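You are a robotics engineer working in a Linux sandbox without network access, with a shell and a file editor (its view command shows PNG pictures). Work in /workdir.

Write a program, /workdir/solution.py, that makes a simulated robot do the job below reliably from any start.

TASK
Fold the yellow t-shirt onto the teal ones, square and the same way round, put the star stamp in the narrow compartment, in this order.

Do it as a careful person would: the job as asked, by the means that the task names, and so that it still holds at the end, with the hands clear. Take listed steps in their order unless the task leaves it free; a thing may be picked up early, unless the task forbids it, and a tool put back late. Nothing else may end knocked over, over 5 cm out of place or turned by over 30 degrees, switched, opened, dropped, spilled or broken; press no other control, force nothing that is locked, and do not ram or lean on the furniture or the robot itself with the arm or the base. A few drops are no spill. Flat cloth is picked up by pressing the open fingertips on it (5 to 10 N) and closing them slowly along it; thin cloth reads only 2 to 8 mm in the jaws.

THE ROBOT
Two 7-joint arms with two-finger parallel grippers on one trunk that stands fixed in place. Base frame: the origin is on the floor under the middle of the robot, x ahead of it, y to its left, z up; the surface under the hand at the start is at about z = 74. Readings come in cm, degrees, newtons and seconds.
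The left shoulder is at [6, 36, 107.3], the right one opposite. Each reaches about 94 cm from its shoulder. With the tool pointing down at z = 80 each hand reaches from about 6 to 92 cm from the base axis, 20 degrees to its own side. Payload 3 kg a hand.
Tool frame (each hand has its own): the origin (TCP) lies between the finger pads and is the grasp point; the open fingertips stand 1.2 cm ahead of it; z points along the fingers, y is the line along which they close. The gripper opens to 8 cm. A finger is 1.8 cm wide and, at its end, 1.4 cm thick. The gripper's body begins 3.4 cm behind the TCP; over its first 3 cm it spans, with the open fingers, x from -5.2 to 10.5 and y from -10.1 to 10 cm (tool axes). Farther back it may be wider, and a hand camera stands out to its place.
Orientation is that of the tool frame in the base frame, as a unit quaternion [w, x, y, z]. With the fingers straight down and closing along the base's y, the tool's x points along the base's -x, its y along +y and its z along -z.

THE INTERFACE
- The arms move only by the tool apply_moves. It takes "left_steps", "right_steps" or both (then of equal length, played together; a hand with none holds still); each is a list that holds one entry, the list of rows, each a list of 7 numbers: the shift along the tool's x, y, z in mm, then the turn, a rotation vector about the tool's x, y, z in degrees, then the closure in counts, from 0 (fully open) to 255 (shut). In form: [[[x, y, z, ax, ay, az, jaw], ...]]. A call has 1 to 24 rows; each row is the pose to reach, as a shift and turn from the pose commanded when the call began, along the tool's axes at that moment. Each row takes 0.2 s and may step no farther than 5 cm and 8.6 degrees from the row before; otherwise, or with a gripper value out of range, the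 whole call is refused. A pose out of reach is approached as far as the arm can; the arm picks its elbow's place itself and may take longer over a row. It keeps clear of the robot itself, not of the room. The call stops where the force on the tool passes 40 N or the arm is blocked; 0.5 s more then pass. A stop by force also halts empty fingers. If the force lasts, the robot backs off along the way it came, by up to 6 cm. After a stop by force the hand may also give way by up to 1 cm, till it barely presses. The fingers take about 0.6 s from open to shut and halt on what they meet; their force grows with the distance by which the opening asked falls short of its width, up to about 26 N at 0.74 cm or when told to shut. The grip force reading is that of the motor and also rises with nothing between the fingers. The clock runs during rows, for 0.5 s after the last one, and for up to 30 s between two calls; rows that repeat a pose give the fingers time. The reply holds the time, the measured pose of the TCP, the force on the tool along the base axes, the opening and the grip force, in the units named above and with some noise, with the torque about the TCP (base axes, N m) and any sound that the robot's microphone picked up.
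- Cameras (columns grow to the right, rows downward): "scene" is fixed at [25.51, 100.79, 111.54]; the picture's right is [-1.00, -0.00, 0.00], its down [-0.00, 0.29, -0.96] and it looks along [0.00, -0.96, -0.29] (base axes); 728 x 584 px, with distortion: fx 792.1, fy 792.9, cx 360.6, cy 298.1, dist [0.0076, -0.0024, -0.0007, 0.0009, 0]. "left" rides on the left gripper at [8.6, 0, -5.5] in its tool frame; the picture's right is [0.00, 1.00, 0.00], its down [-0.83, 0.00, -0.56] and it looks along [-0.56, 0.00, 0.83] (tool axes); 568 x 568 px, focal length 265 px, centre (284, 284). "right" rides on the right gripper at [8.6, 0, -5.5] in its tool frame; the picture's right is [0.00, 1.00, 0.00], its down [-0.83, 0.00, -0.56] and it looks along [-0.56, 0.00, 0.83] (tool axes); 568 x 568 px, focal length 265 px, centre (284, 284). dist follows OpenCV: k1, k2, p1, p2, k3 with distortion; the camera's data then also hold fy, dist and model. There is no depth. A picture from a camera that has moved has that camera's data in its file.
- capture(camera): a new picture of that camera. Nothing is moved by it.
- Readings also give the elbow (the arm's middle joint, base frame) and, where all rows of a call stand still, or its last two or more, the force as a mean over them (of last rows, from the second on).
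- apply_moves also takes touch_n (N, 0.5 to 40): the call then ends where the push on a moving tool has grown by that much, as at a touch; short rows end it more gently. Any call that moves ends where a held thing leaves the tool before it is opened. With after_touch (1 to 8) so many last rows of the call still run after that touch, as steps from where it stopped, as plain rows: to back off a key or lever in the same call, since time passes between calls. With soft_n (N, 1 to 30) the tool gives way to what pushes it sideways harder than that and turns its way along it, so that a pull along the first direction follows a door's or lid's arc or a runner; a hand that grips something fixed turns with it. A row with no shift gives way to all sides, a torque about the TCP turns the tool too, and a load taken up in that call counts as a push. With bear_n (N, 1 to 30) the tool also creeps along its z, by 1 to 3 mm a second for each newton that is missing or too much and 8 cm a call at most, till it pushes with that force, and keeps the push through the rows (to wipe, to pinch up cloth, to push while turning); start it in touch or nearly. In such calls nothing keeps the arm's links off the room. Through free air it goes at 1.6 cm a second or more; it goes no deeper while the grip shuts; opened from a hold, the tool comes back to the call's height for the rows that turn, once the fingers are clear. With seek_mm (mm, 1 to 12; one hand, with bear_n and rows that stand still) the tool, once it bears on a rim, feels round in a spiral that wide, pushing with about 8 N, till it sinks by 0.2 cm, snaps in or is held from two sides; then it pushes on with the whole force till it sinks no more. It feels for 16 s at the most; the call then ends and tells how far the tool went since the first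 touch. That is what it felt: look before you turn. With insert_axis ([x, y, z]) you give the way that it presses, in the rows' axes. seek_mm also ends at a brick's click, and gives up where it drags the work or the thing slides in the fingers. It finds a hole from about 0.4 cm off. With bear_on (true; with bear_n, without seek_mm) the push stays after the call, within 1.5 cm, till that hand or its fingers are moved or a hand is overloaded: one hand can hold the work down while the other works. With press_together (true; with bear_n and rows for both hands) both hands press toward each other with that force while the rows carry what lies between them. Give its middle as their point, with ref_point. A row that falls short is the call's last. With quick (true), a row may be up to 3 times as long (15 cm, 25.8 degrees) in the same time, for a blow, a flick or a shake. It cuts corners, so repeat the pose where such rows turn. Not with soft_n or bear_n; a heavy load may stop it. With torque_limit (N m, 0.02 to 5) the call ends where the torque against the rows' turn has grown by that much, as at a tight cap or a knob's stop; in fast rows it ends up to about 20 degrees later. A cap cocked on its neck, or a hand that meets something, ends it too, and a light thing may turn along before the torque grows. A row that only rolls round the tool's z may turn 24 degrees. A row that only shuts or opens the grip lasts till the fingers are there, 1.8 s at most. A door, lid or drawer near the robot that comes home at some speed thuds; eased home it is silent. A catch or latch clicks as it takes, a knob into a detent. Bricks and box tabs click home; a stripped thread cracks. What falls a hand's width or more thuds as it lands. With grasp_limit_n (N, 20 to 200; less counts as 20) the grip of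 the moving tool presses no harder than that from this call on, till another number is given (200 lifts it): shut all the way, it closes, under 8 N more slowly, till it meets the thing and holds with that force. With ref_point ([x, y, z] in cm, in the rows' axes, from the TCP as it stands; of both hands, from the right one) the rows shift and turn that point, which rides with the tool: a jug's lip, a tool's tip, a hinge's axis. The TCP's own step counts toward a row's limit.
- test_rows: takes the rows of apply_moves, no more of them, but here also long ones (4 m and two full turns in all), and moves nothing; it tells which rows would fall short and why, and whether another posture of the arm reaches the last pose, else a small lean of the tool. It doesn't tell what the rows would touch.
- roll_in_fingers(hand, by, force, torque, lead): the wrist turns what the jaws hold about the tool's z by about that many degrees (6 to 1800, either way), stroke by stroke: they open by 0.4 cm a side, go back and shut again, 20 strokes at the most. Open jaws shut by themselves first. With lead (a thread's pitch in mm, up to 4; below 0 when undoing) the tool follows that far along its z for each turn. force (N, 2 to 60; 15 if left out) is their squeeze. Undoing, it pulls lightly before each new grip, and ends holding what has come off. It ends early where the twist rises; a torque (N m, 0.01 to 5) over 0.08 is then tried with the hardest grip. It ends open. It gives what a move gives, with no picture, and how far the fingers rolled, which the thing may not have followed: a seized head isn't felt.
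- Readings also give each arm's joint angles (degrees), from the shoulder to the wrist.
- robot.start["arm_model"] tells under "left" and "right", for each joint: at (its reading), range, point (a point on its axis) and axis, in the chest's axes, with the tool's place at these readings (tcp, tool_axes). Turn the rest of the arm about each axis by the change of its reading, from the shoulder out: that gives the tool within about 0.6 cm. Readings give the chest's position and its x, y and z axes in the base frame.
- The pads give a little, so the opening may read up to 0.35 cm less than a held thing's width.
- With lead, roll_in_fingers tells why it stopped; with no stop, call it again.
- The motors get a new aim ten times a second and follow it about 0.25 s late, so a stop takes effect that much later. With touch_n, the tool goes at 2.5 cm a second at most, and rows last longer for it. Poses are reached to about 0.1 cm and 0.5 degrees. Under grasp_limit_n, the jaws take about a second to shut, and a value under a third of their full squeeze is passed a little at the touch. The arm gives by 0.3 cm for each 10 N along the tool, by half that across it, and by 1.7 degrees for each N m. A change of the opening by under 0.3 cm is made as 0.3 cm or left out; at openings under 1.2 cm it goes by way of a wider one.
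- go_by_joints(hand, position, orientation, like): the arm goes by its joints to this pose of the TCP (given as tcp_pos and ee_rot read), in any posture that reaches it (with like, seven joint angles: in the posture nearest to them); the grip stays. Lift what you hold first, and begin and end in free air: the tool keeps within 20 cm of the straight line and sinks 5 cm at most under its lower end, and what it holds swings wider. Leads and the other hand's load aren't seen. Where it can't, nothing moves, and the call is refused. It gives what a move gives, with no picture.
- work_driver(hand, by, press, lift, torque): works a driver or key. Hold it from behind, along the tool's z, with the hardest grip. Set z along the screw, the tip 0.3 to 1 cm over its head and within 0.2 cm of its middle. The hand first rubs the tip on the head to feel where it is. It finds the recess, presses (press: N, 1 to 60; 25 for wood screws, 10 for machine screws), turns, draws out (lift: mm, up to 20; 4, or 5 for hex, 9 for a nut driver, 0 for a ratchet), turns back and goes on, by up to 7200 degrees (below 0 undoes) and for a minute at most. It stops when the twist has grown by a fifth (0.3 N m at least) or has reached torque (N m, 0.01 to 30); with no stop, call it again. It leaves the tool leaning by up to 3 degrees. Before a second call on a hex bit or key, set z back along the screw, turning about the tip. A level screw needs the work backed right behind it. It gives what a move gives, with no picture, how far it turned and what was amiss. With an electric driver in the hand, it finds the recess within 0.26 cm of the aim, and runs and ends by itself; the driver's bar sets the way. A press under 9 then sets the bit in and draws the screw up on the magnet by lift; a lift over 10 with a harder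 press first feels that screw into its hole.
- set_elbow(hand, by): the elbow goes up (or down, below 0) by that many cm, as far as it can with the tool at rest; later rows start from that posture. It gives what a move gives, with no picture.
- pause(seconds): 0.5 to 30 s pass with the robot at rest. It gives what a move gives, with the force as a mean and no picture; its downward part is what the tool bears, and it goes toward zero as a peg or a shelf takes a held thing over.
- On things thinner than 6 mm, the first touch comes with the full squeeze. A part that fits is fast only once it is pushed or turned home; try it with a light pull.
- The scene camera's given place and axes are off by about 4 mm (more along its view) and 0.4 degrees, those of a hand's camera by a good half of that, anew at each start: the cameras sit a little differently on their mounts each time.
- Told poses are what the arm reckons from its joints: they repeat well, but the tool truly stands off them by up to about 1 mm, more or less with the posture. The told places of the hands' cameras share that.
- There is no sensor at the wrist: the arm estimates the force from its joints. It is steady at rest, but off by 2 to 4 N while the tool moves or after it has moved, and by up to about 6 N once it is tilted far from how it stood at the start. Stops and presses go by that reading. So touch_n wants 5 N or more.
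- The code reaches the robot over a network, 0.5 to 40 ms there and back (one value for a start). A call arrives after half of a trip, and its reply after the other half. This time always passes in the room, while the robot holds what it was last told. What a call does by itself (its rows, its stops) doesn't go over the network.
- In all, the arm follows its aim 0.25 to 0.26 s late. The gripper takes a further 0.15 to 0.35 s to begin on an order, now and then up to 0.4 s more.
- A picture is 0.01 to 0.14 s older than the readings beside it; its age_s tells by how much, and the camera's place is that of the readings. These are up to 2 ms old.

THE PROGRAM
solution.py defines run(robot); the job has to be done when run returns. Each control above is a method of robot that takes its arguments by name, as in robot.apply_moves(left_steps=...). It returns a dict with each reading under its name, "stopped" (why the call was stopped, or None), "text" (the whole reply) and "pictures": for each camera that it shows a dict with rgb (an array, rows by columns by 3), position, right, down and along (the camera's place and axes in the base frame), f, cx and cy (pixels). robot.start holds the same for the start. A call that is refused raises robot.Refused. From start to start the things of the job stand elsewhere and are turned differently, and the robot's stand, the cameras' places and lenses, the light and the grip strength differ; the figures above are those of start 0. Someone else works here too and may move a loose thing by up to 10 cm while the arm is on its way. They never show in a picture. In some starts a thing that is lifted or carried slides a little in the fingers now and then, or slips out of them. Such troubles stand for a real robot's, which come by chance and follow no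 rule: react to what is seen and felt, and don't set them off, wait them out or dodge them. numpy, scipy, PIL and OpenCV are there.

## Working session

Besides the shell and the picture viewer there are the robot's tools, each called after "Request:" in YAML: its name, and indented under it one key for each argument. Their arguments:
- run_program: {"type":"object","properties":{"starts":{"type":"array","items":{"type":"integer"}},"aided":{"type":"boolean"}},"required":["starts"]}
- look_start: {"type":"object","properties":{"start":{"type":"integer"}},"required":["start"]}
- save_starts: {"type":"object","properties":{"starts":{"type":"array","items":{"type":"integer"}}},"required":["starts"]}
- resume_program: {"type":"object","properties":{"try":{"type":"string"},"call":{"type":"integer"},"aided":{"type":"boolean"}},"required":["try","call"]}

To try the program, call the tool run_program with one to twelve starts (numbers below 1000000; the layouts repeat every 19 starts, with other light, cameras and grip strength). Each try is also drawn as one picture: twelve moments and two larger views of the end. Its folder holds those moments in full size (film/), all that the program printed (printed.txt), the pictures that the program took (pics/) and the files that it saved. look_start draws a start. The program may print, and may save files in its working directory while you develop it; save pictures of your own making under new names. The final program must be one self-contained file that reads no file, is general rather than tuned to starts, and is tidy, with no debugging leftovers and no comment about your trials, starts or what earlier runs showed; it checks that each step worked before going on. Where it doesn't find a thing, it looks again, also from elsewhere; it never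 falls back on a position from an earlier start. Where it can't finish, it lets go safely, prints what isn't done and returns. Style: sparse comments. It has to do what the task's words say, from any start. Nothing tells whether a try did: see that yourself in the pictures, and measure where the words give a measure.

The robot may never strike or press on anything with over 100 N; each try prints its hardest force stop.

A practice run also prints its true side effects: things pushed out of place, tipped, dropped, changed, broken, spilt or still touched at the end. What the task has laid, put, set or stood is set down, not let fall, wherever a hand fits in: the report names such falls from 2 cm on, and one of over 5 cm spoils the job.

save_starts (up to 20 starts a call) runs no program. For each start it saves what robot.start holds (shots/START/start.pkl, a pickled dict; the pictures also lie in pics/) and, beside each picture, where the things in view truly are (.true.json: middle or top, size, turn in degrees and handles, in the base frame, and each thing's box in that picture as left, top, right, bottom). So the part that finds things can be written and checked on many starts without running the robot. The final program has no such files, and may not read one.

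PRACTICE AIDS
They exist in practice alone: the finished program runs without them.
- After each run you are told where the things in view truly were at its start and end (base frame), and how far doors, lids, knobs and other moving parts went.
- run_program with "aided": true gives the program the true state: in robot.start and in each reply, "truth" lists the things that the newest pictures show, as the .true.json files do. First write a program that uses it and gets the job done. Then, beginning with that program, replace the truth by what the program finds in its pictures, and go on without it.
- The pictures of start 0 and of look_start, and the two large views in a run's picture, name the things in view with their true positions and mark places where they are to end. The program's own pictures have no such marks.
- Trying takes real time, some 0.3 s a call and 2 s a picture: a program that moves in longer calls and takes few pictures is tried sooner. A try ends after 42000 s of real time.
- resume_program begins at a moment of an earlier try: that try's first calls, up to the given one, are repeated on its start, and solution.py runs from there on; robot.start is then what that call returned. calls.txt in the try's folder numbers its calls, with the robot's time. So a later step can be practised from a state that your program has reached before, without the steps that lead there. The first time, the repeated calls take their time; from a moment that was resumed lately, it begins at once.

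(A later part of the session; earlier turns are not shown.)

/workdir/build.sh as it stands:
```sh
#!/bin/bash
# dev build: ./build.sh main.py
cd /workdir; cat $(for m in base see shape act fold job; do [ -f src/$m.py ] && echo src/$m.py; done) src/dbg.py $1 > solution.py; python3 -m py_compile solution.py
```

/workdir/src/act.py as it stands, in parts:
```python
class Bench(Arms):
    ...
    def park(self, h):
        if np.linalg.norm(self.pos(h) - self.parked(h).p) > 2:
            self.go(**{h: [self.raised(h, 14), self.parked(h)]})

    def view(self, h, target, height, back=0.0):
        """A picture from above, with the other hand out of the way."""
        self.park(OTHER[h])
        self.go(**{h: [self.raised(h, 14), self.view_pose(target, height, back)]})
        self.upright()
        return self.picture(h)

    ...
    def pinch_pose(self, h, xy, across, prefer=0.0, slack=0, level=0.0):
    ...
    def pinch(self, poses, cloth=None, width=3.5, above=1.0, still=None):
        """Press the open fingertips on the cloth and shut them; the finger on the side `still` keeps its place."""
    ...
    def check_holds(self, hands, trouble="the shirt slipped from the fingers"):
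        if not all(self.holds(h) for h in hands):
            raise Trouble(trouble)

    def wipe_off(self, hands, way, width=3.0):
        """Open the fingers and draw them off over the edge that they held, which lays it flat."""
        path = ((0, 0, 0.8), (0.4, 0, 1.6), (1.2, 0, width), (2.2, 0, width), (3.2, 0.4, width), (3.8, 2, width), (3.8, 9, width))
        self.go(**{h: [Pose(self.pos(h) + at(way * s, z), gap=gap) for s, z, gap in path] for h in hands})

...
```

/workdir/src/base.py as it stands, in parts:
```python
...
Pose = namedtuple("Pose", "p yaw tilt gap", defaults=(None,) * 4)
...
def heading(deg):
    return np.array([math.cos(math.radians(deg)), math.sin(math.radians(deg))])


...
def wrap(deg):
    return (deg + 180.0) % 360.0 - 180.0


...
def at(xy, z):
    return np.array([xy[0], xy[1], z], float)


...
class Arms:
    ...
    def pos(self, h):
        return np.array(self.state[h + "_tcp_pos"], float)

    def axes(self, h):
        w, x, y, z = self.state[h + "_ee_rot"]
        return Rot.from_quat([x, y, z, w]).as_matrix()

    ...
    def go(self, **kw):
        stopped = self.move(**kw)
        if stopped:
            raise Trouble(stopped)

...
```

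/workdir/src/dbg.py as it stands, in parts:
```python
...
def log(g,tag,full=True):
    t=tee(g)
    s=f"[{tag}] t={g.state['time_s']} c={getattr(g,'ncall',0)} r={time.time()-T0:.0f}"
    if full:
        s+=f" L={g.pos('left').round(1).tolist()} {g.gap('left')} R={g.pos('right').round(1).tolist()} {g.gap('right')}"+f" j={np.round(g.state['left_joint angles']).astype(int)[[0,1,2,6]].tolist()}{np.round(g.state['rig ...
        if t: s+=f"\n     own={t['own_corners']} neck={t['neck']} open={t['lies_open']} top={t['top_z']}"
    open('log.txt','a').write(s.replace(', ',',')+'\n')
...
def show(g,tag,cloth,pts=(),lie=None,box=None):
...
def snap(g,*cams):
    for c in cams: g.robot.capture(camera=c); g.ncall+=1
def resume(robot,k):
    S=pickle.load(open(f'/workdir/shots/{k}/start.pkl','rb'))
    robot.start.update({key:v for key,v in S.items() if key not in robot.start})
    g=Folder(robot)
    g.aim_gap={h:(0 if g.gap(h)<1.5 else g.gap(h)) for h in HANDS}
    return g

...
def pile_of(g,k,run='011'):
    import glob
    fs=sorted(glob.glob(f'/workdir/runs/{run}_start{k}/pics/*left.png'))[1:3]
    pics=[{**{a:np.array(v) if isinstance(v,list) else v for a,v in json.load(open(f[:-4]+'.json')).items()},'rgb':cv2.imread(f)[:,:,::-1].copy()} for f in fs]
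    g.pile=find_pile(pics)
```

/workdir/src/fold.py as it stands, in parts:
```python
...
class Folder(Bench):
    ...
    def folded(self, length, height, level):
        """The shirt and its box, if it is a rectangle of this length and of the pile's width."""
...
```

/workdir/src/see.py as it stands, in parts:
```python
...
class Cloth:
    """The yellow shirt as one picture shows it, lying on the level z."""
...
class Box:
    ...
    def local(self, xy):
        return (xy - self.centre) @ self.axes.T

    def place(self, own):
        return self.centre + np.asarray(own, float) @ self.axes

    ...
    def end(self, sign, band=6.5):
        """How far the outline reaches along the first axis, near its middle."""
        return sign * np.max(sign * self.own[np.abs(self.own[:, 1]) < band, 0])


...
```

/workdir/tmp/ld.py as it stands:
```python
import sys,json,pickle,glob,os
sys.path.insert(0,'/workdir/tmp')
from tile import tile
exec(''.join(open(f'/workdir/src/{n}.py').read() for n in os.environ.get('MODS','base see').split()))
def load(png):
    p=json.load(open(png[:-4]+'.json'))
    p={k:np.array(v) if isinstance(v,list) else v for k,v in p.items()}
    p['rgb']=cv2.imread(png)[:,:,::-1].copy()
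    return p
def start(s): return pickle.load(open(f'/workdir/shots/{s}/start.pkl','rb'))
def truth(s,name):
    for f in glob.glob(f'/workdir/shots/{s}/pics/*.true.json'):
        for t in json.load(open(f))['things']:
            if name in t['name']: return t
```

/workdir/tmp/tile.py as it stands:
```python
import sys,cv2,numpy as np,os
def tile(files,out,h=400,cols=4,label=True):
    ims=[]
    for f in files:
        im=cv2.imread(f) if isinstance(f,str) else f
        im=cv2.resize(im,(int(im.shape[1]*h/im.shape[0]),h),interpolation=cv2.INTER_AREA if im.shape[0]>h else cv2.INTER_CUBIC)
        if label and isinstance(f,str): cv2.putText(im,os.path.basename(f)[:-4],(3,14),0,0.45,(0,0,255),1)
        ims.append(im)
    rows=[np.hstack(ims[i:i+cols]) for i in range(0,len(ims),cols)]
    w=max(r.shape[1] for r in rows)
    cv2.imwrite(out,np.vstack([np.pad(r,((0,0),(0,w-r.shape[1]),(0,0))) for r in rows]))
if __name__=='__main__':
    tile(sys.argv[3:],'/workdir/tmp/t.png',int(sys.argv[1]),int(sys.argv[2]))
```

```bash
cd /workdir && cat src/act.py
```

```text
class Bench(Arms):
    """The hands at the table: looking, pinching, hanging and laying cloth."""

    def __init__(self, robot):
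        super().__init__(robot)
        self.table = 74.0
        self.near = self.wall = self.pile = None

    def parked(self, h):
        return Pose([60, 46 * SIDE[h], self.table + 22], 0, [0, 0], 8)

    def view_pose(self, target, height, back=0.0):
        """The camera this high over the table, with the target in the middle of the free part of its picture."""
        eye = np.array([np.clip(target[0] - back, 34, 70 - 0.35 * height), max(target[1], (self.wall or -60) + 16)])
        tilt = np.array([math.degrees(math.atan2(target[0] - eye[0], height)) - 18, 0.0])
        return Pose(at(eye, self.table + height) - tool_axes(0, tilt) @ [8.6, 0, -5.5], 0, tilt, 8)

    def raised(self, h, height):
        p = self.pos(h)
        return Pose(at(p, max(p[2], self.table + height)))

    def park(self, h):
        if np.linalg.norm(self.pos(h) - self.parked(h).p) > 2:
            self.go(**{h: [self.raised(h, 14), self.parked(h)]})

    def view(self, h, target, height, back=0.0):
        """A picture from above, with the other hand out of the way."""
        self.park(OTHER[h])
        self.go(**{h: [self.raised(h, 14), self.view_pose(target, height, back)]})
        self.upright()
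        return self.picture(h)

    def look(self, target, height=54, level=0.4):
        """Find the shirt, first at the target and then all over the table."""
        places = [([55, -35], 58), ([55, 20], 58), ([85, -25], 50), ([85, 25], 50)]
        for _ in range(7):
            cloth = Cloth(self.view("right" if target[1] < 4 else "left", target, height), self.table + level)
            if cloth.found and cloth.whole:
                return cloth
            if cloth.found:
                target, height = cloth.centre, min(height + 8, 60)
            elif places:
                target, height = places.pop(0)
        if not cloth.found:
            raise Trouble("the yellow shirt is not in view")
        return cloth

    def find_table(self):
        for target, height, back in (([44, -42], 44, 6), ([38, -45], 36, 0), ([55, -45], 56, 15)):
            near, wall = table_limits(self.view("right", target, height, back), self.table)
            self.near, self.wall = self.near or near, self.wall or wall
            if self.near and self.wall:
                return
        raise Trouble("the table's edges are not in view")

    def find_pile(self):
        targets = [[55, 22], [60, 45], [60, 0], [75, 22]]
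        for target in targets if self.pile is None else [self.pile.centre] + targets:
            first = self.view("left", np.add(target, [0, 9]), 44, 10)
            teal = teal_mask(first["rgb"], unhidden(first))
            if teal.any():
                middle = on_plane(first, np.argwhere(teal).mean(0)[::-1], self.table + 4)
                pile = find_pile([first, self.view("left", middle, 34)])
                if pile is not None and 0 < pile.top - self.table < 20:
                    self.pile = pile
                    log(self, f"pile {pile.centre.round(2)} {pile.turn:.1f} {pile.size.round(2)} ends {pile.end(-1):.2f} {pile.end(1):.2f} top {pile.top:.2f}", False)  #DBG
                    return
        raise Trouble("the teal shirts are not in view")

    @property
    def tray_side(self):
        """y of the tray's corner that is farthest to the right."""
        length, width = self.pile.size / 2
        return min(self.pile.place([[-length - 8.5, -width - 2.3], [length + 2.5, -width - 2.3]])[:, 1])

    @property
    def lane(self):
        """y of the middle of the free stretch between the tray and the wall."""
        return float(np.clip(self.tray_side - 27, self.wall + 38, -12))

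    def clear_of_room(self, pose, floor):
        axes = tool_axes(pose.yaw, pose.tilt)
        body = pose.p + HAND_BOX @ axes.T
        wrist = pose.p - TOOL_LENGTH * axes[:, 2]
        return min(body[:, 1].min(), wrist[1] - 8) > self.wall + 1.5 and body[:, 2].min() > floor + 1.0

    def pinch_poses(self, h, p, across):
        """Every pose in which this hand can close along `across` at p, with its fingertips nearly level."""
        poses = []
        for yaw in bearing(across) + np.arange(-450, 451, 180):
            if self.wrist_allows(h, p, yaw):
                out = heading(self.azimuth(h, p)) * (1 if self.stretch(h, p, np.zeros(2)) > ARM_FOLDED else -1)
                ahead, aside = (way * np.sign(way @ out) for way in (heading(yaw), heading(yaw + 90)))
                leans = sorted(((a, b) for a in range(32) for b in (0, 3, 6)), key=lambda lean: lean[0] + 5 * lean[1])
                tries = (Pose(p, yaw, a * ahead + b * aside) for a, b in leans)
                poses.append(next((q for q in tries if self.reaches(h, p, q.tilt) and self.clear_of_room(q, p[2] - TIP)), None))
        return [q for q in poses if q]

    def pinch_pose(self, h, xy, across, prefer=0.0, slack=0, level=0.0):
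        if xy[0] < self.near - 1:
            return None
        xy = np.array([max(xy[0], self.near + 1.5), xy[1]])
        for turn in sorted(range(-slack, slack + 1, 15), key=abs):
            poses = self.pinch_poses(h, at(xy, self.table + level + TIP), heading(bearing(across) + turn))
            if poses:
                return min(poses, key=lambda q: abs(q.yaw - prefer) + 3 * np.linalg.norm(q.tilt))
        return None

    def pinch(self, poses, cloth=None, width=3.5, above=1.0, still=None):
        """Press the open fingertips on the cloth and shut them; the finger on the side `still` keeps its place."""
        self.go(**{h: [self.raised(h, 10), q._replace(p=q.p + 10 * UP, gap=width)] for h, q in poses.items()})
        if cloth is not None and cloth.has_moved(self.picture(next(iter(poses)))):
            raise Trouble("the shirt has been moved")
        self.go(**{h: Pose(q.p + above * UP) for h, q in poses.items()})
        for h, q in poses.items():
            self.move(**{h: Pose(q.p - 1.0 * UP)}, step=0.2, touch_n=6)
            log(self, f"touch {h} z={self.pos(h)[2]:.2f} f={self.state[h + '_force'][2]}", False)  #DBG
        ways = {}
        for h in poses:
            line = self.axes(h)[:2, 1]
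            shift = np.zeros(2) if still is None else line * np.sign(line @ still) * width / 2
            ways[h] = [Pose(self.pos(h) + at(k * shift, 0), gap=(1 - k) * width) for k in (0, 0, 0, 0.2, 0.4, 0.6, 0.8, 1)]
        self.move(**ways, hold=2, bear_n=8)
        log(self, "pinched")  #DBG
        self.check_holds(poses, "the pinch caught no cloth")

    def holds(self, h):
        return self.aim_gap[h] == 0 and self.gap(h) > 0.05

    def check_holds(self, hands, trouble="the shirt slipped from the fingers"):
        if not all(self.holds(h) for h in hands):
            raise Trouble(trouble)

    def wipe_off(self, hands, way, width=3.0):
        """Open the fingers and draw them off over the edge that they held, which lays it flat."""
        path = ((0, 0, 0.8), (0.4, 0, 1.6), (1.2, 0, width), (2.2, 0, width), (3.2, 0.4, width), (3.8, 2, width), (3.8, 9, width))
        self.go(**{h: [Pose(self.pos(h) + at(way * s, z), gap=gap) for s, z, gap in path] for h in hands})

    def put_down(self):
        """Lay what hangs from the hands on the table and let go of it."""
        holder = next((h for h in HANDS[::-1] if self.holds(h) and self.pos(h)[2] > self.table + 14), None)
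        for h in HANDS:
            if h != holder:
                self.move(**{h: Pose(gap=max(self.aim_gap[h], 4))}, hold=2)
                self.move(**{h: [self.raised(h, 14), self.parked(h)] if holder else self.raised(h, 14)})
        if holder:
            x, y = max(self.near + 12, 44), max(self.lane, -18) if holder == "left" else self.lane
            self.move(**{holder: [self.raised(holder, 45), Pose([x + 18, y, self.table + 56], -60 * SIDE[holder], [0, 0]),
                                  Pose([x + 16, y, self.table + 30]), Pose([x, y, self.table + 6])]})
            self.move(**{holder: Pose(gap=5)}, hold=2)
            self.move(**{holder: self.raised(holder, 16)})
        self.upright()

    def level_pose(self, target, distance, yaw, tilt, rise=0.0):
        """The left hand pointing at the target from the side."""
        return Pose(at(target[:2] - distance * heading(yaw), target[2] + rise), yaw, tilt * heading(yaw), 8)

    def take_lowest(self):
        """Let the shirt hang from the right hand and take its lowest tip with the left; gives the length between them."""
        top = np.array([max(self.near + 15, 50), max(self.lane, -22), self.table + 85])
        views = [self.level_pose(top - 46 * UP, 21, yaw, 58) for yaw in (-124, -56)]
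        self.go(right=[self.raised("right", 30), Pose(top - 8 * UP, 45, [0, 0])],
                left=[self.raised("left", 30), views[0]._replace(p=views[0].p + [-6, 10, 0], tilt=views[0].tilt / 2)], ease=True)
        self.go(right=Pose(top), left=views[0], hold=4)
        for depth in (1.3, 2.2, 3.0):
            self.check_holds(["right"])
            pics = [self.picture("left")]
            self.go(left=[self.level_pose(top - 46 * UP, 23, -90, 58), views[1]])
            tip = lowest_point(pics + [self.picture("left")], self.pos("right"))
            if tip is None or tip[2] < self.table + 24:
                raise Trouble("the hanging shirt has no tip to take")
            log(self, f"tip {tip.round(1)}")  #DBG
            below, grip = (self.level_pose(tip, -0.3, -95, 112, rise) for rise in (-6, depth))
            self.go(left=[self.level_pose(tip, 16, -95, 100, -5), below._replace(gap=6.5)])
            self.go(left=[grip._replace(gap=6.5), Pose(), Pose(gap=0)], step=2.5, hold=3)
            log(self, "took")  #DBG
            if self.holds("left"):
                return np.linalg.norm(self.pos("left") - self.pos("right"))
            self.go(left=[Pose(gap=8), below, self.level_pose(tip, 16, -95, 100, -5), views[0]], hold=3)
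        raise Trouble("the hanging tip was missed")

    def side_by_side(self, span, x, height, yaws):
        return {h: Pose([x, self.lane + SIDE[h] * span / 2, self.table + height], yaws[h], [0, 0]) for h in HANDS}

    def lay(self, span, drop, yaws):
        """Lay the shirt that hangs from both hands on the table, drawing it toward the robot."""
        end = max(self.near + 5.5, 38)
        reach = self.shoulder["left"][0] + math.sqrt(90.5 ** 2 - (self.lane + span / 2 - self.shoulder["left"][1]) ** 2)
        far = min(end + drop + 6, reach)
        self.go(**self.side_by_side(span, far, drop + 4, yaws), ease=True, hold=2)
        log(self, "hangs")  #DBG
        self.check_holds(HANDS)
        path = [self.side_by_side(span, x, z, yaws) for x, z in ((far - 1, drop - 1), (far - 8, drop - 8), (end + 7, 7.5), (end + 2.5, 3.5), (end, 2.0))]
        self.go(**{h: [q[h] for q in path] for h in HANDS}, step=3.5)
        log(self, "laid")  #DBG
        self.wipe_off(HANDS, heading(180))
```

```bash
cd /workdir && cat src/fold.py; cat tmp/e9.py; cat tmp/e7.py
```

```text
class Spoilt(Trouble):
    """The shirt does not lie as it should and has to be spread out anew."""


class Folder(Bench):
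    """Spreads the shirt out face down, folds it and lays it on the pile."""

    def __init__(self, robot):
        super().__init__(robot)
        self.spot = np.array([62.0, -42.0])
        self.missed = []
        self.lie = None

    def open_corner(self, lie, point):
        """The corner of the outline that is this point of the pattern and nothing else."""
        xy = lie.place(point)
        others = lie.place([q for q in KEY_POINTS if np.any(q != point)])
        seen = min(lie.cloth.corners, key=lambda c: np.linalg.norm(c.p - xy))
        alone = np.linalg.norm(others - xy, axis=1).min() > 8 and min(lie.layers(xy[None]))[0] < 2.0
        return seen if alone and np.linalg.norm(seen.p - xy) < 8.0 else None

    def pair_grips(self, lie, point):
        """Pinches for both hands at this point of the pattern and at its twin."""
        pair = [self.open_corner(lie, point * [1, side]) for side in (1, -1)]
        if not all(pair):
            return None
        pair.sort(key=lambda c: -c.p[1])
        line = pair[0].p - pair[1].p
        poses = {h: self.pinch_pose(h, c.p + 1.7 * c.inward, left_of(line), bearing(line) - 90 - 90 * SIDE[h], slack=45)
                 for h, c in zip(HANDS, pair)}
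        return poses if all(poses.values()) and abs(wrap(bearing(line) - 90)) < 65 else None

    def lay_by_pair(self, lie, poses, span, drop):
        line = (poses["left"].p - poses["right"].p)[:2]
        inward = left_of(line) * np.sign(left_of(line) @ (lie.cloth.centre - poses["left"].p[:2]))
        show(self, "pair", lie.cloth, [q.p for q in poses.values()], lie)  #DBG
        self.pinch(poses, lie.cloth, still=inward)
        yaws = {h: poses[h].yaw - (bearing(line) - 90) for h in HANDS}
        up = self.side_by_side(span - 1, max(self.near + 20, 58), drop + 5, yaws)
        self.go(**{h: [self.raised(h, 10), up[h]] for h in HANDS})
        self.lay(span, drop, yaws)

    def lay_by_diagonal(self, cloth, wish):
        """Lift the shirt by a corner, at best the one near `wish`, take the far end too and lay it out."""
        options = []
        for corner in cloth.corners:
            pose = self.pinch_pose("right", corner.p + 1.3 * corner.inward, left_of(corner.inward), slack=45)
            if pose:
                options.append((corner.angle / 4 + np.linalg.norm(corner.p - wish) + 40 * sum(
                    np.linalg.norm(corner.p - spot) < 2 for spot in self.missed), corner.p, pose))
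        if not options:
            return self.fetch(cloth)
        _, spot, pose = min(options, key=lambda o: o[0])
        self.missed.append(spot)
        show(self, "heap", cloth, [pose.p])  #DBG
        self.pinch({"right": pose}, width=3.8, above=3.0)
        span = min(self.take_lowest() + 0.5, 2 * (self.lane - self.wall) - 22)
        yaws = {"left": -90, "right": 90}
        up = self.side_by_side(span - 4, max(self.near + 20, 58), 44, yaws)
        self.go(right=[Pose((self.pos("right") + up["right"].p) / 2), up["right"]],
                left=[Pose((self.pos("left") + up["left"].p) / 2, tilt=self.pose("left").tilt / 2), up["left"]])
        self.lay(span, 32, yaws)
        self.missed = []

    def fetch(self, cloth):
        """Pinch the shirt wherever a hand can and bring it to the free stretch."""
        inner = from_map(np.argwhere(cloth.depth > 1.5)[::40, ::-1])
        for xy in sorted(inner, key=lambda q: np.linalg.norm(q - [self.near + 15, self.lane])):
            for h in HANDS[::-1]:
                level = self.pile.top - self.table if self.pile.outside(xy) < 10 else 0.0
                pose = self.pinch_pose(h, xy, heading(90), slack=90, level=level)
                if pose:
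                    self.pinch({h: pose}, width=5.0, above=6.0)
                    self.go(**{h: self.raised(h, 45)})
                    return self.put_down()
        raise Trouble("the shirt is out of reach")

    def study(self, height=54):
        cloth = self.look(self.spot, height)
        self.spot = cloth.centre
        lie = fit_lie(cloth)
        if lie: log(self, f"fit err={lie.error:.2f} v={lie.values.round(1).tolist()} area={cloth.area:.0f} over={lie.turned_over:.1f}")  #DBG
        return cloth, lie if lie is not None and lie.error < 1.2 else None

    def spread(self):
        """One move toward the shirt lying flat and face down, hem to the robot; True once it does."""
        cloth, lie = self.study()
        self.spot = np.array([max(self.near, 34) + 22, self.lane])
        if lie is None:
            if cloth.area < 600:
                cloth = self.look(cloth.centre, 32, 0.6)
            self.lay_by_diagonal(cloth, cloth.centre + 14 * heading(115))
            return False
        sleeves = sorted(lie.place([SLEEVE, SLEEVE * [1, -1]]), key=lambda p: -p[1])
        if lie.is_flat and abs(wrap(lie.values[2])) < 15 and lie.origin[0] > self.near + 0.5:
            if not any(stars(cloth.rgb, cloth.mask)):
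                self.lie = lie
                return True
            self.lay_by_diagonal(cloth, sleeves[0])
            return False
        for point, drop in ((HEM, NECK[0]), (SLEEVE, SLEEVE[0] + 1)):
            poses = self.pair_grips(lie, point)
            if poses:
                self.lay_by_pair(lie, poses, 2 * point[1] - 2.2, drop)
                return False
        self.lay_by_diagonal(cloth, sleeves[1])
        return False

    def arc(self, h, start, end, shares, low, lean=0.0):
        """Poses on the arch from start to end that rolls a flap over, as far as the hand can follow it."""
        first, way = self.pose(h), []
        reach, across = np.linalg.norm(end - start) / 2, unit(end - start)
        for k in shares:
            z = self.table + 2 + k * (low - 2) + 0.75 * reach * math.sin(k * math.pi)
            q = Pose(at(start + across * reach * (1 - math.cos(k * math.pi)), z), first.yaw, (1 - k) * first.tilt - k * lean * across)
            fits = self.clear_of_room(q._replace(tilt=self.lean_to_reach(h, q.p, q.tilt)), self.table + 0.3)
            way.append(q if fits or not way else way[-1])
        return way

    def fold_side(self, lie, side, crease, along):
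        """Fold the left side (1) or the right side (-1) of the shirt, with its sleeve, onto its back."""
        out = side * left_of(along)
        far = "left" if side > 0 else "right"
        edge = lie.cloth.edge
        hem = min(lie.cloth.corners, key=lambda c: np.linalg.norm(c.p - lie.place(HEM * [1, side]))).p
        sleeve = edge[np.argmax(edge @ (out + 0.3 * along))]
        poses = {far: self.pinch_pose(far, sleeve - 1.2 * out - 0.4 * along, out, slack=30),
                 OTHER[far]: self.pinch_pose(OTHER[far], hem - 0.6 * out + 1.0 * along, out, slack=30)}
        show(self, "side", lie.cloth, [q.p for q in poses.values() if q], lie)  #DBG
        if not all(poses.values()):
            raise Spoilt("the side of the shirt is out of reach")
        self.pinch(poses, lie.cloth, still=-out)
        draw = out * (np.clip(min(self.tray_side - 4.5, 4) - hem[1], 0.5, 12) if side > 0 else 0.5)
        self.go(**{h: [Pose(self.pos(h) + 0.7 * UP), Pose(self.pos(h) + at(draw, 3.5 if h == far else 0.8))] for h in HANDS}, step=3.0)
        self.check_holds(HANDS)
        ways = {}
        for h in HANDS:
            start = self.pos(h)[:2]
            end = start - out * (2 * (start - crease - draw) @ out - BEND)
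            ways[h] = self.arc(h, start, end, np.linspace(0.1, 1, 10), 2.3, 18 if side < 0 and h != far else 0)
        self.go(**ways, hold=1)
        log(self, "over")  #DBG
        self.wipe_off(HANDS, -out)
        self.spot = lie.cloth.centre + draw - 4 * out

    def fold_left(self):
        lie, self.lie = self.lie or self.study()[1], None
        if lie is None or not lie.is_flat or abs(wrap(lie.values[2])) > 20:
            raise Spoilt("the shirt does not lie flat")
        self.fold_side(lie, 1, lie.origin + lie.axes[1] * (self.pile.size[1] / 2 - 0.1), lie.axes[0])
        return True

    def fold_right(self):
        cloth, lie = self.study(50)
        half = self.pile.size[1] / 2
        off = [] if lie is None else [lie.crease_at(along) - half - BEND / 2 for along in (0, NECK[0])]
        log(self, f"left crease off {np.round(off, 1)}", False)  #DBG
        if not off or max(np.abs(off)) > 3.5:
            show(self, "bad", cloth, lie=lie)  #DBG
            raise Spoilt("the left side is not folded well")
        self.fold_side(lie, -1, lie.origin + [NECK[0], 0.1 - half + 0.6 * off[1]] @ lie.axes, -left_of(lie.normal))
        return True

    def folded(self, length, height, level):
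        """The shirt and its box, if it is a rectangle of this length and of the pile's width."""
        cloth = self.look(self.spot, height, level)
        self.spot = cloth.centre
        box = Box(cloth.edge, heading(0))
        show(self, "box", cloth, box=box)  #DBG
        log(self, f"box {box.centre.round(1)} {box.turn:.1f} {box.size.round(1)} ends {box.end(-1):.1f} {box.end(1):.1f} bulge {box.bulge:.1f} dent {box.dent:.1f}")  #DBG
        if abs(box.end(1) - box.end(-1) - length) > 3.0 or abs(box.size[1] - self.pile.size[1] - 0.7) > 2.6 or box.bulge > 2.5:
            raise Spoilt("the shirt is not folded square")
        return cloth, box

    @property
    def pile_length(self):
        return self.pile.end(1) - self.pile.end(-1) + 0.4

    def fold_half(self):
        """Draw the strip within the left hand's reach and lay its hem just short of the collar."""
        cloth, strip = self.folded(NECK[0], 45, 0.8)
        along, hem, neck = strip.axes[0], strip.end(-1), strip.end(1)
        poses = {h: self.pinch_pose(h, strip.place([hem + 0.8, SIDE[h] * 7.7]), along, strip.turn - 90 * SIDE[h]) for h in HANDS}
        if not all(poses.values()):
            raise Spoilt("the hem is out of reach")
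        self.pinch(poses, cloth, still=along)
        held = {h: strip.local(self.pos(h)[:2]) for h in HANDS}
        grip = np.mean([own[0] for own in held.values()])
        for draw in np.arange(0.0, 24.0, 0.5):
            if (self.reaches("left", at(strip.place([neck - draw - 1.5, 0]), self.table + 2), -5 * along)
                    or strip.place([neck - draw - self.pile_length, 0])[0] < self.near + 3):
                break
        height = float(np.clip((max(self.near - 4, 29) - strip.place([grip - draw, 0])[0]) / 0.42, 3, 19))
        back = grip - draw + 0.42 * height
        self.go(**{h: [Pose(self.pos(h) + UP), Pose(at(strip.place([back, held[h][1]]), self.table + 1 + height))] for h in HANDS}, step=3.0)
        log(self, f"drawn {draw} at height {height:.1f}")  #DBG
        self.check_holds(HANDS)

        def arch(tip, shares):
            end = tip - 2.0 - (grip - hem)
            start = grip + tip - neck
            return {h: self.arc(h, strip.place([start, held[h][1]]), strip.place([end, held[h][1]]), shares, 3.0) for h in HANDS}

        self.go(**arch(neck - draw, [0.45, 0.55, 0.65]), hold=2)
        views = [Cloth(self.picture(h), cloth.z - 0.4) for h in HANDS]
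        tips = [strip.local(view.edge)[:, 0].max() for view in views if view.found]
        log(self, f"neck seen {np.round(tips, 1)} expected {neck - draw:.1f}")  #DBG
        tip = float(np.median([t for t in tips if abs(t - neck + draw) < 7] or [neck - draw]))
        self.go(**arch(tip, [0.75, 0.85, 0.93, 1.0]), step=3.5, hold=1)
        log(self, "halved")  #DBG
        self.wipe_off(HANDS, along)
        self.spot = strip.place([tip - self.pile_length / 2, 0])
        return True

    def stack(self):
        """Lift the packet by its open end, turn it round and lay it on the pile, fold first."""
        self.find_pile()
        cloth, packet = self.folded(self.pile_length, 36, 1.0)
        along, end = packet.axes[0], packet.end(1)
        pose = self.pinch_pose("left", packet.place([end - 3.6, 0]), along, packet.turn - 90, level=0.3)
        if pose is None:
            raise Spoilt("the folded shirt is out of reach")
        self.park("right")
        self.pinch({"left": pose._replace(tilt=pose.tilt - 4 * along)}, cloth, width=3.6, above=2.5, still=-along)
        grip = packet.local(self.pos("left")[:2])[0]
        hang = grip - packet.end(-1)
        self.go(left=[Pose(at(packet.place([grip - back * hang, 0]), self.table + 2 + up * hang), tilt=[0, 0])
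                      for back, up in ((0.02, 0.1), (0.2, 0.45), (0.55, 0.8), (0.9, 1.1), (1.0, 1.5))], step=3.5, hold=2)
        log(self, "lifted")  #DBG
        snap(self, "scene")  #DBG
        self.check_holds(["left"])
        pile, yaw = self.pile, pose.yaw + 180 + wrap(self.pile.turn - packet.turn)
        foot = (pile.end(1) + pile.end(-1) - (end - packet.end(-1))) / 2
        self.go(left=Pose(at(pile.place([foot - 0.5, 0]), pile.top + hang + 7), yaw), ease=True, hold=5)
        log(self, "turned")  #DBG
        snap(self, "scene")  #DBG
        self.check_holds(["left"])
        self.go(left=[Pose(at(pile.place([foot + ahead * hang, 0]), pile.top + 2.6 + up * hang))
                      for ahead, up in ((-0.03, 1.0), (0.05, 0.87), (0.42, 0.62), (0.86, 0.22), (1.0, 0.0))], step=2.5, hold=1)
        log(self, "stacked")  #DBG
        snap(self, "scene")  #DBG
        self.wipe_off(["left"], pile.axes[0])
        return True


def turn_round(self):
    cloth, packet = self.folded(self.pile_length, 36, 1.0)
    along = packet.axes[0]
    pose = self.pinch_pose("right", packet.place([packet.end(-1) + 0.9, 0]), heading(packet.turn + 15), packet.turn - 75)
    log(self, f"pose {pose}", False)
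    self.pinch({"right": pose}, cloth, above=2.0, still=along)
    pivot = packet.place([8.0, 0])
    radius = np.linalg.norm(self.pos("right")[:2] - pivot)
    z = self.pos("right")[2] + 0.5
    for part in (np.arange(0, 91, 15), np.arange(105, 181, 15)):
        self.go(right=[Pose(at(pivot - radius * heading(packet.turn + a), z), pose.yaw + a) for a in part], step=3.0)
        log(self, "spun"); snap(self, "scene")
    self.wipe_off(["right"], along)
    self.spot = pivot + 7 * along


def stack2(self):
    cloth, packet = self.folded(self.pile_length, 36, 1.0)
    along, end = packet.axes[0], packet.end(-1)
    poses = {h: self.pinch_pose(h, packet.place([-packet.size[0] / 2 + 1.0, SIDE[h] * 7.5]), along, packet.turn - 90 * SIDE[h], level=0.3) for h in HANDS}
    poses = {h: q._replace(tilt=q.tilt + 5 * along) for h, q in poses.items()}
    self.pinch(poses, cloth, width=3.8, above=2.5, still=along)
    held = {h: packet.local(self.pos(h)[:2]) for h in HANDS}
    grip = np.mean([own[0] for own in held.values()])
    hang = packet.end(1) - grip
    self.go(**{h: [Pose(at(packet.place([grip + back * hang, held[h][1]]), self.table + 2 + up * hang), tilt=[0, 0])
                  for back, up in ((0.02, 0.1), (0.2, 0.45), (0.55, 0.8), (0.9, 1.1), (1.0, 1.5))] for h in HANDS}, step=3.5, hold=2)
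    log(self, "lifted"); snap(self, "scene")
    self.check_holds(HANDS)
    pile = self.pile
    foot = (pile.end(1) + pile.end(-1) - (packet.end(1) - end)) / 2
    self.go(**{h: Pose(at(pile.place([foot - 0.5, held[h][1]]), pile.top + hang + 7), pile.turn - 90 * SIDE[h]) for h in HANDS}, ease=True, hold=5)
    log(self, "over pile"); snap(self, "scene")
    self.check_holds(HANDS)
    self.go(**{h: [Pose(at(pile.place([foot + ahead * hang, held[h][1]]), pile.top + 2.6 + up * hang))
                  for ahead, up in ((-0.03, 1.0), (0.05, 0.87), (0.42, 0.62), (0.86, 0.22), (1.0, 0.0))] for h in HANDS}, step=2.5, hold=1)
    log(self, "stacked"); snap(self, "scene")
    self.wipe_off(HANDS, pile.axes[0])


def run(robot):
    g = resume(robot,3); g.near,g.wall=24.6,-69.4; pile_of(g,3); g.spot=np.array([57,-12.])
    try:
        turn_round(g)
        stack2(g)
        cloth=Cloth(g.view('left',g.pile.centre,34),g.pile.top+0.8); show(g,'end',cloth,box=g.pile); snap(g,'scene'); log(g,'end')
    except Trouble as e:
        log(g, "TROUBLE " + str(e)); print("TROUBLE", e)


def run(robot):
    g = Folder(robot); g.missed=[]; g.lie=None
    try:
        g.find_pile(); g.find_table(); g.spot=np.array([62,-42.])
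        log(g,f"limits {g.near} {g.wall} tray {g.tray_side:.1f} lane {g.lane:.1f}",False)
        for i in range(5):
            try:
                if g.spread(): break
            except Trouble as e:
                log(g, "TROUBLE " + str(e)); g.put_down()
        else: raise Trouble('never flat')
        g.fold_left(); g.fold_right()
        cloth=g.look(g.spot,45,0.8); show(g,'strip',cloth,box=Box(cloth.edge,[1,0])); log(g,'end')
    except Trouble as e:
        log(g, "TROUBLE " + str(e)); print("TROUBLE", e)
```

```bash
cd /workdir
ls runs/016_start3 runs/016_start3/pics; cat runs/016_start3/log.txt; cat tmp/v1.py; cat tmp/c3.py; python3 tmp/c3.py
```

```text
runs/016_start3:
calls.txt
film
film.png
log.txt
pics
printed.txt
solution.py
v01_box.pkl
v01_box.png
v02_box.pkl
v02_box.png
v03_end.pkl
v03_end.png

runs/016_start3/pics:
118_right.json
118_right.png
121_right.json
121_right.png
126_scene.json
126_scene.png
128_scene.json
128_scene.png
131_right.json
131_right.png
133_left.json
133_left.png
141_scene.json
141_scene.png
143_scene.json
143_scene.png
145_scene.json
145_scene.png
149_left.json
149_left.png
150_scene.json
150_scene.png
[upright left [-69.4,16.6,60.3,125.1,-19.3,48.1,3.1] -> [-4.2,8.4,-6.3,125.9,1.4,45.5,-11.2]] t=203.9 c=3 r=70
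[upright right [46.1,29.7,-32.2,86.6,20.0,86.0,10.3] -> [21.0,26.1,-0.5,87.2,6.7,83.6,18.6]] t=205.6 c=4 r=71
[box [ 56.7 -12.3] 0.2 [21.3 19. ] ends -10.8 11.6 bulge 1.0 dent 1.0] t=205.6 c=5 r=72 L=[60.0,46.0,95.8] 8.0 R=[63.5,-12.0,102.2] 7.98 j=[-4,8,-6,-11][21,26,0,19]
     own=[[66.8,-17.4,74.8],[66.3,-9.2,75.2],[58.9,-16.3,75.0],[58.5,-6.7,75.4]] neck=[67.6,-12.4,74.2] open=0.28 top=78.0
[pose Pose(p=array([ 46.89291195,-12.3085248 , 75.4       ]),yaw=np.float64(-74.75974737153635),tilt=array([0.,0.]),gap=None)] t=205.6 c=5 r=72
   (hover mismatch 0.0)
[touch right z=75.92 f=1.3] t=212.4 c=9 r=105
[pinched] t=214.9 c=10 r=137 L=[60.0,46.0,95.8] 8.0 R=[48.6,-11.8,75.7] 0.38 j=[-4,8,-6,-11][35,28,-4,100]
     own=[[66.8,-17.4,74.8],[66.3,-9.0,75.0],[58.9,-16.3,75.0],[58.6,-6.6,75.4]] neck=[67.6,-12.4,74.2] open=0.27 top=78.0
[spun] t=219.3 c=11 r=194 L=[60.0,46.0,95.8] 8.0 R=[64.8,-28.4,75.8] 0.38 j=[-4,8,-6,-11][-6,39,13,4]
     own=[[68.6,-9.3,74.7],[60.2,-10.6,75.0],[68.1,-17.2,75.0],[58.6,-18.5,75.4]] neck=[63.6,-8.9,74.2] open=0.27 top=77.8
[spun] t=223.5 c=13 r=252 L=[60.0,46.0,95.8] 8.0 R=[80.9,-12.2,76.1] 0.38 j=[-4,8,-6,-11][3,72,27,-76]
     own=[[61.6,-9.7,74.7],[63.3,-18.1,74.9],[69.5,-9.9,75.0],[71.2,-19.2,75.4]] neck=[61.4,-14.7,74.2] open=0.27 top=77.8
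[box [ 73.4 -14. ] 6.8 [22.2 18.8] ends -12.1 11.3 bulge 1.0 dent 1.0] t=230.2 c=17 r=284 L=[60.0,46.0,95.8] 8.0 R=[66.3,-12.1,105.2] 7.98 j=[-4,8,-6,-11][2,18,22,28]
     own=[[62.8,-9.4,74.7],[64.5,-17.9,74.8],[70.7,-9.8,75.0],[72.3,-19.1,75.5]] neck=[62.4,-14.5,74.2] open=0.28 top=77.8
   (hover mismatch 0.0)
[touch left z=75.97 f=1.2] t=239.6 c=21 r=332
[touch right z=75.91 f=4.7] t=243.0 c=22 r=372
[pinched] t=245.6 c=23 r=406 L=[64.5,-7.6,76.0] 0.66 R=[66.2,-22.4,75.9] 0.21 j=[27,56,12,-33][-10,43,22,-61]
     own=[[63.4,-9.2,74.3],[64.7,-18.7,75.6],[70.8,-9.9,75.1],[72.2,-19.2,75.5]] neck=[62.9,-14.3,74.3] open=0.28 top=77.6
[lifted] t=249.2 c=24 r=440 L=[84.0,-5.3,104.6] 0.29 R=[85.7,-20.0,105.0] 0.19 j=[19,54,16,-48][-3,50,28,-77]
     own=[[83.9,-6.9,103.4],[84.2,-16.4,103.5],[72.4,-9.6,75.0],[73.3,-19.1,75.7]] neck=[64.0,-14.1,74.2] open=0.29 top=104.3
[over pile] t=254.6 c=26 r=493 L=[35.3,31.5,103.7] 0.29 R=[35.5,16.6,103.9] 0.19 j=[-9,-52,12,-103][18,10,47,-13]
     own=[[34.4,30.1,102.4],[34.1,19.7,101.8],[43.9,11.6,76.2],[51.4,10.9,77.8]] neck=[48.6,3.9,74.2] open=0.26 top=103.3
[stacked] t=258.6 c=28 r=545 L=[55.3,31.6,80.5] 0.29 R=[55.4,16.8,80.4] 0.19 j=[-10,21,15,-113][24,52,28,-14]
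     own=[[54.3,30.1,79.3],[55.4,20.7,79.5],[44.0,11.6,76.1],[51.9,11.0,77.7]] neck=[48.5,3.9,74.2] open=0.3 top=84.2
[end] t=270.2 c=34 r=597 L=[53.7,24.2,100.1] 7.98 R=[59.9,-45.9,96.0] 7.97 j=[6,5,7,11][-28,9,18,-8]
     own=[[56.7,30.4,79.9],[56.4,21.7,79.6],[44.0,11.6,76.1],[51.9,11.0,77.7]] neck=[48.5,3.9,74.2] open=0.31 top=84.1
import sys,glob,cv2; sys.path.insert(0,'tmp')
from tile import tile
d=sorted(glob.glob('runs/*'))[-1]+'/' if sys.argv[1]=='last' else f'runs/{sys.argv[1]}/'
p=sorted(glob.glob(d+'pics/*.png'))
sc=[cv2.imread(f)[100:440,140:480] for f in p if 'scene' in f and '000_' not in f]
e=[cv2.imread(f)[85:275,85:275] for f in sorted(glob.glob(d+'v*.png'))]
tile(e+sc,'tmp/t.png',330,int(sys.argv[2]) if len(sys.argv)>2 else 3)
from ld import *
for s in range(19):
    S=start(s)
    lim=[table_limits({k:np.asarray(v) for k,v in S['pictures'][c].items()},74) for c in ('right',)][0]
    t=truth(s,'tray'); a=t['yaw']+90; c=np.array(t['centre'][:2]); d=heading(a)
    P=[c+i*16.5*d+j*11.5*left_of(d) for i in(-1,1) for j in(-1,1)]
    te=truth(s,'teal'); st=truth(s,'stamp'); y=truth(s,'yellow')
    others=set()
    for f in glob.glob(f'/workdir/shots/{s}/pics/*.true.json'):
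        others|={(q['name'],tuple(q.get('centre',q.get('top')))) for q in json.load(open(f))['things'] if not any(k in q['name'] for k in('teal','yellow','tray','stamp','narrow'))}
    print(s,[None if v is None else round(v) for v in lim],'tray',c,round(a),'NR',P[0].round(),'FR',P[2].round(),'teal',te['centre'][:2],'stamp',st['centre'][:2],'heap',y['centre'][:2],others or '')
print(S['arm_model']['left']['range'])
0 [30, -69] tray [49.9 21.1] 0 NR [33. 10.] FR [66. 10.] teal [52.9, 21.0] stamp [35.4, 46.5] heap [67.3, -50.1] 
1 [None, -65] tray [52.1 22.9] -16 NR [33. 16.] FR [65.  7.] teal [55.0, 21.9] stamp [40.8, 49.8] heap [71.3, -41.3] 
2 [None, -75] tray [47.6 13.8] -19 NR [28.  8.] FR [59. -2.] teal [50.5, 12.6] stamp [33.5, 40.4] heap [59.5, -49.4] 
3 [None, -69] tray [44.5 24.1] -1 NR [28. 13.] FR [61. 12.] teal [47.6, 23.9] stamp [32.0, 45.9] heap [63.2, -49.6] 
4 [35, -70] tray [56.4 19.1] 18 NR [44.  3.] FR [76. 13.] teal [59.3, 19.9] stamp [42.0, 45.1] heap [74.8, -48.6] 
5 [None, -69] tray [46.7 22.4] 18 NR [35.  6.] FR [66. 17.] teal [49.7, 23.2] stamp [34.2, 44.0] heap [59.7, -41.5] 
6 [35, -79] tray [55.7 13.4] 3 NR [40.  1.] FR [73.  3.] teal [58.8, 13.4] stamp [43.2, 34.9] heap [76.5, -55.8] 
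7 [30, -79] tray [48.8 18.4] -1 NR [32.  7.] FR [65.  7.] teal [51.9, 18.1] stamp [36.7, 34.8] heap [61.3, -54.9] 
8 [30, -75] tray [51.9 16.1] -7 NR [34.  7.] FR [67.  3.] teal [54.9, 15.6] stamp [37.1, 40.2] heap [73.7, -53.7] 
9 [39, -65] tray [59.3 30. ] -5 NR [42. 20.] FR [75. 17.] teal [62.3, 29.6] stamp [49.4, 49.5] heap [70.1, -44.8] 
10 [40, -64] tray [60.2 29.1] -4 NR [43. 19.] FR [76. 16.] teal [63.2, 28.7] stamp [46.4, 48.9] heap [71.7, -38.8] 
11 [None, -80] tray [45.6 15.1] -8 NR [28.  6.] FR [60.  1.] teal [48.6, 14.5] stamp [36.2, 35.3] heap [61.3, -60.6] 
12 [35, -64] tray [57.2 26.6] -5 NR [40. 17.] FR [73. 14.] teal [60.2, 26.1] stamp [42.0, 47.0] heap [65.5, -46.6] 
13 [None, -70] tray [54.5 20.8] -4 NR [37. 10.] FR [70.  8.] teal [57.5, 20.4] stamp [43.5, 47.0] heap [72.5, -49.8] 
14 [None, -64] tray [55.  28.7] -9 NR [37. 20.] FR [69. 15.] teal [58.0, 28.1] stamp [44.0, 51.3] heap [66.4, -48.1] 
15 [None, -69] tray [51.2 21.8] 14 NR [38.  7.] FR [70. 15.] teal [54.3, 22.3] stamp [36.8, 44.3] heap [72.7, -46.4] 
16 [39, -70] tray [60.1 18.6] 6 NR [45.  5.] FR [78.  9.] teal [63.2, 18.7] stamp [47.4, 41.6] heap [80.6, -44.7] 
17 [None, -75] tray [45.2 20.8] 11 NR [31.  6.] FR [64. 13.] teal [48.2, 21.2] stamp [35.8, 41.0] heap [63.6, -55.7] 
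18 [None, -64] tray [46. 31.] -4 NR [29. 21.] FR [62. 18.] teal [49.1, 30.6] stamp [31.0, 47.5] heap [65.0, -44.1] 
[[-164.0, 164.0], [-99.0, 99.0], [-164.0, 164.0], [6.0, 174.0], [-164.0, 164.0], [-33.0, 179.0], [-209.0, 119.0]]
```

View /workdir/start0/pics/000_scene.png

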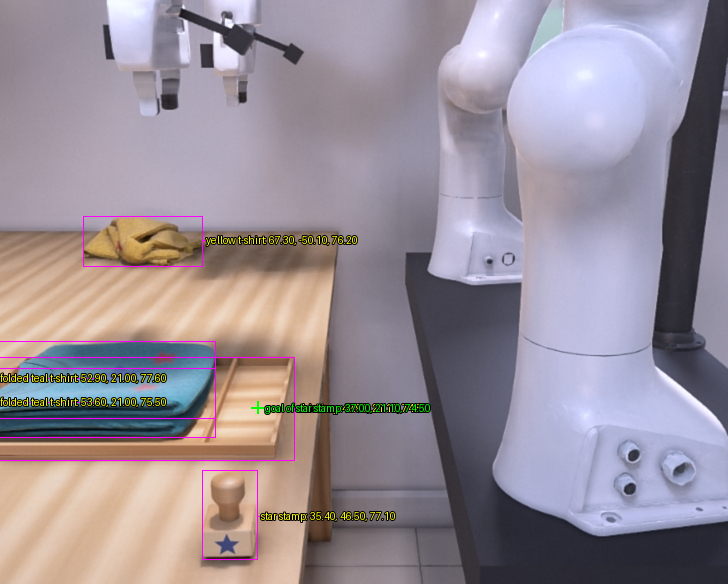

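```bash
cd /workdir && cat > tmp/e10.py <<'E'


def stack3(self):
    cloth, packet = self.folded(self.pile_length, 36, 1.0)
    along, fold = packet.axes[0], packet.end(-1)
    pose = self.pinch_pose("left", packet.place([fold + 0.9, 0]), heading(packet.turn - 8), packet.turn - 98)
    self.park("right")
    self.pinch({"left": pose}, cloth, above=2.0, still=along)
    grip = packet.local(self.pos("left")[:2])[0]
    hang = packet.end(1) - grip
    self.go(left=[Pose(at(packet.place([grip + back * hang, 0]), self.table + 2 + up * hang), tilt=[0, 0])
                  for back, up in ((0.0, 0.1), (0.1, 0.45), (0.4, 0.85), (0.6, 1.15), (0.6, 1.45))], step=3.5, hold=2)
    log(self, "lifted"); snap(self, "scene")
    self.check_holds(["left"])
    pile, yaw = self.pile, pose.yaw + 180 + wrap(self.pile.turn - packet.turn)
    far = (pile.end(1) + pile.end(-1) + packet.end(1) - fold) / 2
    self.go(left=Pose(at(pile.place([far + 3.5, 0]), pile.top + hang + 7), yaw), ease=True, hold=3)
    log(self, "turned"); snap(self, "scene")
    self.check_holds(["left"])
    self.go(left=[Pose(at(pile.place([far - back * hang, 0]), pile.top + 2.2 + up * hang))
                  for back, up in ((-0.15, 0.9), (0.12, 0.82), (0.42, 0.58))], step=2.5)
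    log(self, "half down"); snap(self, "scene")
    self.go(left=[Pose(at(pile.place([far - back * hang, 0]), pile.top + 2.2 + up * hang))
                  for back, up in ((0.8, 0.2), (0.92, 0.04), (1.0, 0.0))], step=2.5, hold=1)
    log(self, "stacked"); snap(self, "scene")
    self.wipe_off(["left"], -pile.axes[0])


def run(robot):
    g = resume(robot,3); g.near,g.wall=24.6,-69.4; pile_of(g,3); g.spot=np.array([57,-12.])
    try:
        stack3(g)
        cloth=Cloth(g.view('left',g.pile.centre,34),g.pile.top+0.8); show(g,'end',cloth,box=g.pile); snap(g,'scene'); log(g,'end')
    except Trouble as e:
        log(g, "TROUBLE " + str(e)); print("TROUBLE", e)
E
./build.sh tmp/e10.py
```

```text
(no output)
```

Request:
resume_program:
  try: "014_start3"
  call: 84
  aided: true

```text
start 3: the program ran to its end; ended at 243 s after 24 calls; force stops 0; side effects: none; picture: runs/017_start3/film.png
truly, at the start (base frame, cm): yellow t-shirt middle [63.2, -49.6, 76.2], its own corners (two of the hem, then the upper outer ends) [[58.2, -52.0, 74.3], [63.6, -49.0, 74.2], [66.6, -55.7, 74.1], [58.6, -38.2, 74.2]], the middle of its top edge [67.7, -46.0, 74.2], 22% lying open; star stamp middle [32.0, 45.9, 77.1], turned -84.0 degrees; narrow compartment top [31.7, 24.3, 74.5], turned -91.0 degrees; folded teal t-shirt middle [47.6, 23.9, 77.6], turned -90.0 degrees; folded teal t-shirt middle [48.3, 23.9, 75.5], turned -91.0 degrees; shirt tray middle [44.5, 24.1, 74.8], turned -91.0 degrees
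truly, at the end (base frame, cm): yellow t-shirt middle [48.2, 23.4, 80.4], its own corners (two of the hem, then the upper outer ends) [[55.7, 27.9, 79.2], [58.3, 14.0, 76.5], [53.3, 28.7, 82.4], [53.8, 19.8, 79.9]], the middle of its top edge [56.9, 24.5, 78.8], 26% lying open; star stamp middle [32.0, 45.9, 77.1], turned -84.0 degrees; narrow compartment top [31.7, 24.3, 74.5], turned -91.0 degrees; folded teal t-shirt middle [47.6, 23.9, 77.6], turned -90.0 degrees; folded teal t-shirt middle [48.3, 23.9, 75.5], turned -91.0 degrees; shirt tray middle [44.5, 24.1, 74.8], turned -91.0 degrees
```

```bash
cd /workdir && cat runs/017_start3/log.txt && python3 tmp/v1.py 017_start3 4
```

```text
[upright left [-70.2,17.1,61.2,125.2,-20.3,48.0,3.8] -> [-10.8,8.4,0.4,125.8,-0.3,45.7,-10.3]] t=203.7 c=3 r=75
[upright right [46.4,29.9,-32.6,86.5,20.0,86.3,10.4] -> [21.2,26.1,-0.6,87.1,6.4,83.6,18.9]] t=205.4 c=4 r=77
[box [ 56.7 -12.3] 0.5 [21.3 19. ] ends -10.9 11.6 bulge 1.0 dent 1.0] t=205.4 c=5 r=78 L=[60.0,46.0,95.8] 8.0 R=[63.6,-12.0,102.2] 7.98 j=[-11,8,0,-10][21,26,-1,19]
     own=[[66.8,-17.4,74.8],[66.3,-9.2,75.2],[58.9,-16.3,75.0],[58.5,-6.7,75.4]] neck=[67.6,-12.4,74.2] open=0.28 top=78.0
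   (hover mismatch 0.2)
[touch left z=75.83 f=2.3] t=216.8 c=10 r=120
[pinched] t=219.4 c=11 r=148 L=[48.4,-12.7,75.7] 0.38 R=[59.9,-46.0,96.1] 7.98 j=[29,47,20,-32][3,8,-13,-12]
     own=[[66.7,-17.5,74.8],[66.2,-9.0,75.0],[58.9,-16.4,75.0],[58.4,-6.8,75.4]] neck=[67.5,-12.5,74.2] open=0.27 top=77.9
[lifted] t=222.7 c=12 r=182 L=[60.5,-12.2,104.4] 0.38 R=[59.9,-46.0,96.1] 7.98 j=[24,38,26,-48][3,8,-13,-12]
     own=[[64.9,-17.9,82.4],[62.7,-4.1,80.7],[60.1,-15.4,89.2],[62.5,-8.2,88.7]] neck=[64.4,-12.6,82.7] open=0.12 top=104.3
[turned] t=231.1 c=15 r=263 L=[62.2,24.4,104.3] 0.37 R=[59.9,-46.0,96.1] 7.98 j=[12,6,-1,94][3,8,-13,-12]
     own=[[57.7,27.6,81.8],[60.5,16.7,80.3],[63.6,27.6,87.4],[60.3,20.0,87.0]] neck=[60.4,24.0,82.2] open=0.11 top=104.2
[half down] t=233.6 c=17 r=296 L=[50.4,24.2,91.3] 0.37 R=[59.9,-46.0,96.1] 7.98 j=[14,0,1,97][3,8,-13,-12]
     own=[[57.3,27.4,78.8],[58.3,16.9,75.3],[61.5,28.8,79.4],[59.0,20.2,78.1]] neck=[60.1,23.9,75.3] open=0.16 top=91.1
[stacked] t=236.0 c=19 r=332 L=[39.2,24.0,80.3] 0.38 R=[59.9,-46.0,96.1] 7.98 j=[18,8,2,104][3,8,-13,-12]
     own=[[56.5,27.8,79.4],[59.1,15.0,76.4],[54.4,28.7,82.5],[55.1,19.8,79.8]] neck=[58.5,24.6,78.8] open=0.26 top=84.1
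[end] t=242.9 c=24 r=382 L=[53.8,24.0,100.2] 7.95 R=[59.9,-46.0,96.1] 7.98 j=[20,5,-7,10][3,8,-13,-12]
     own=[[55.7,27.9,79.2],[58.3,14.0,76.5],[53.3,28.7,82.4],[53.8,19.8,79.9]] neck=[56.9,24.5,78.8] open=0.26 top=83.9
```

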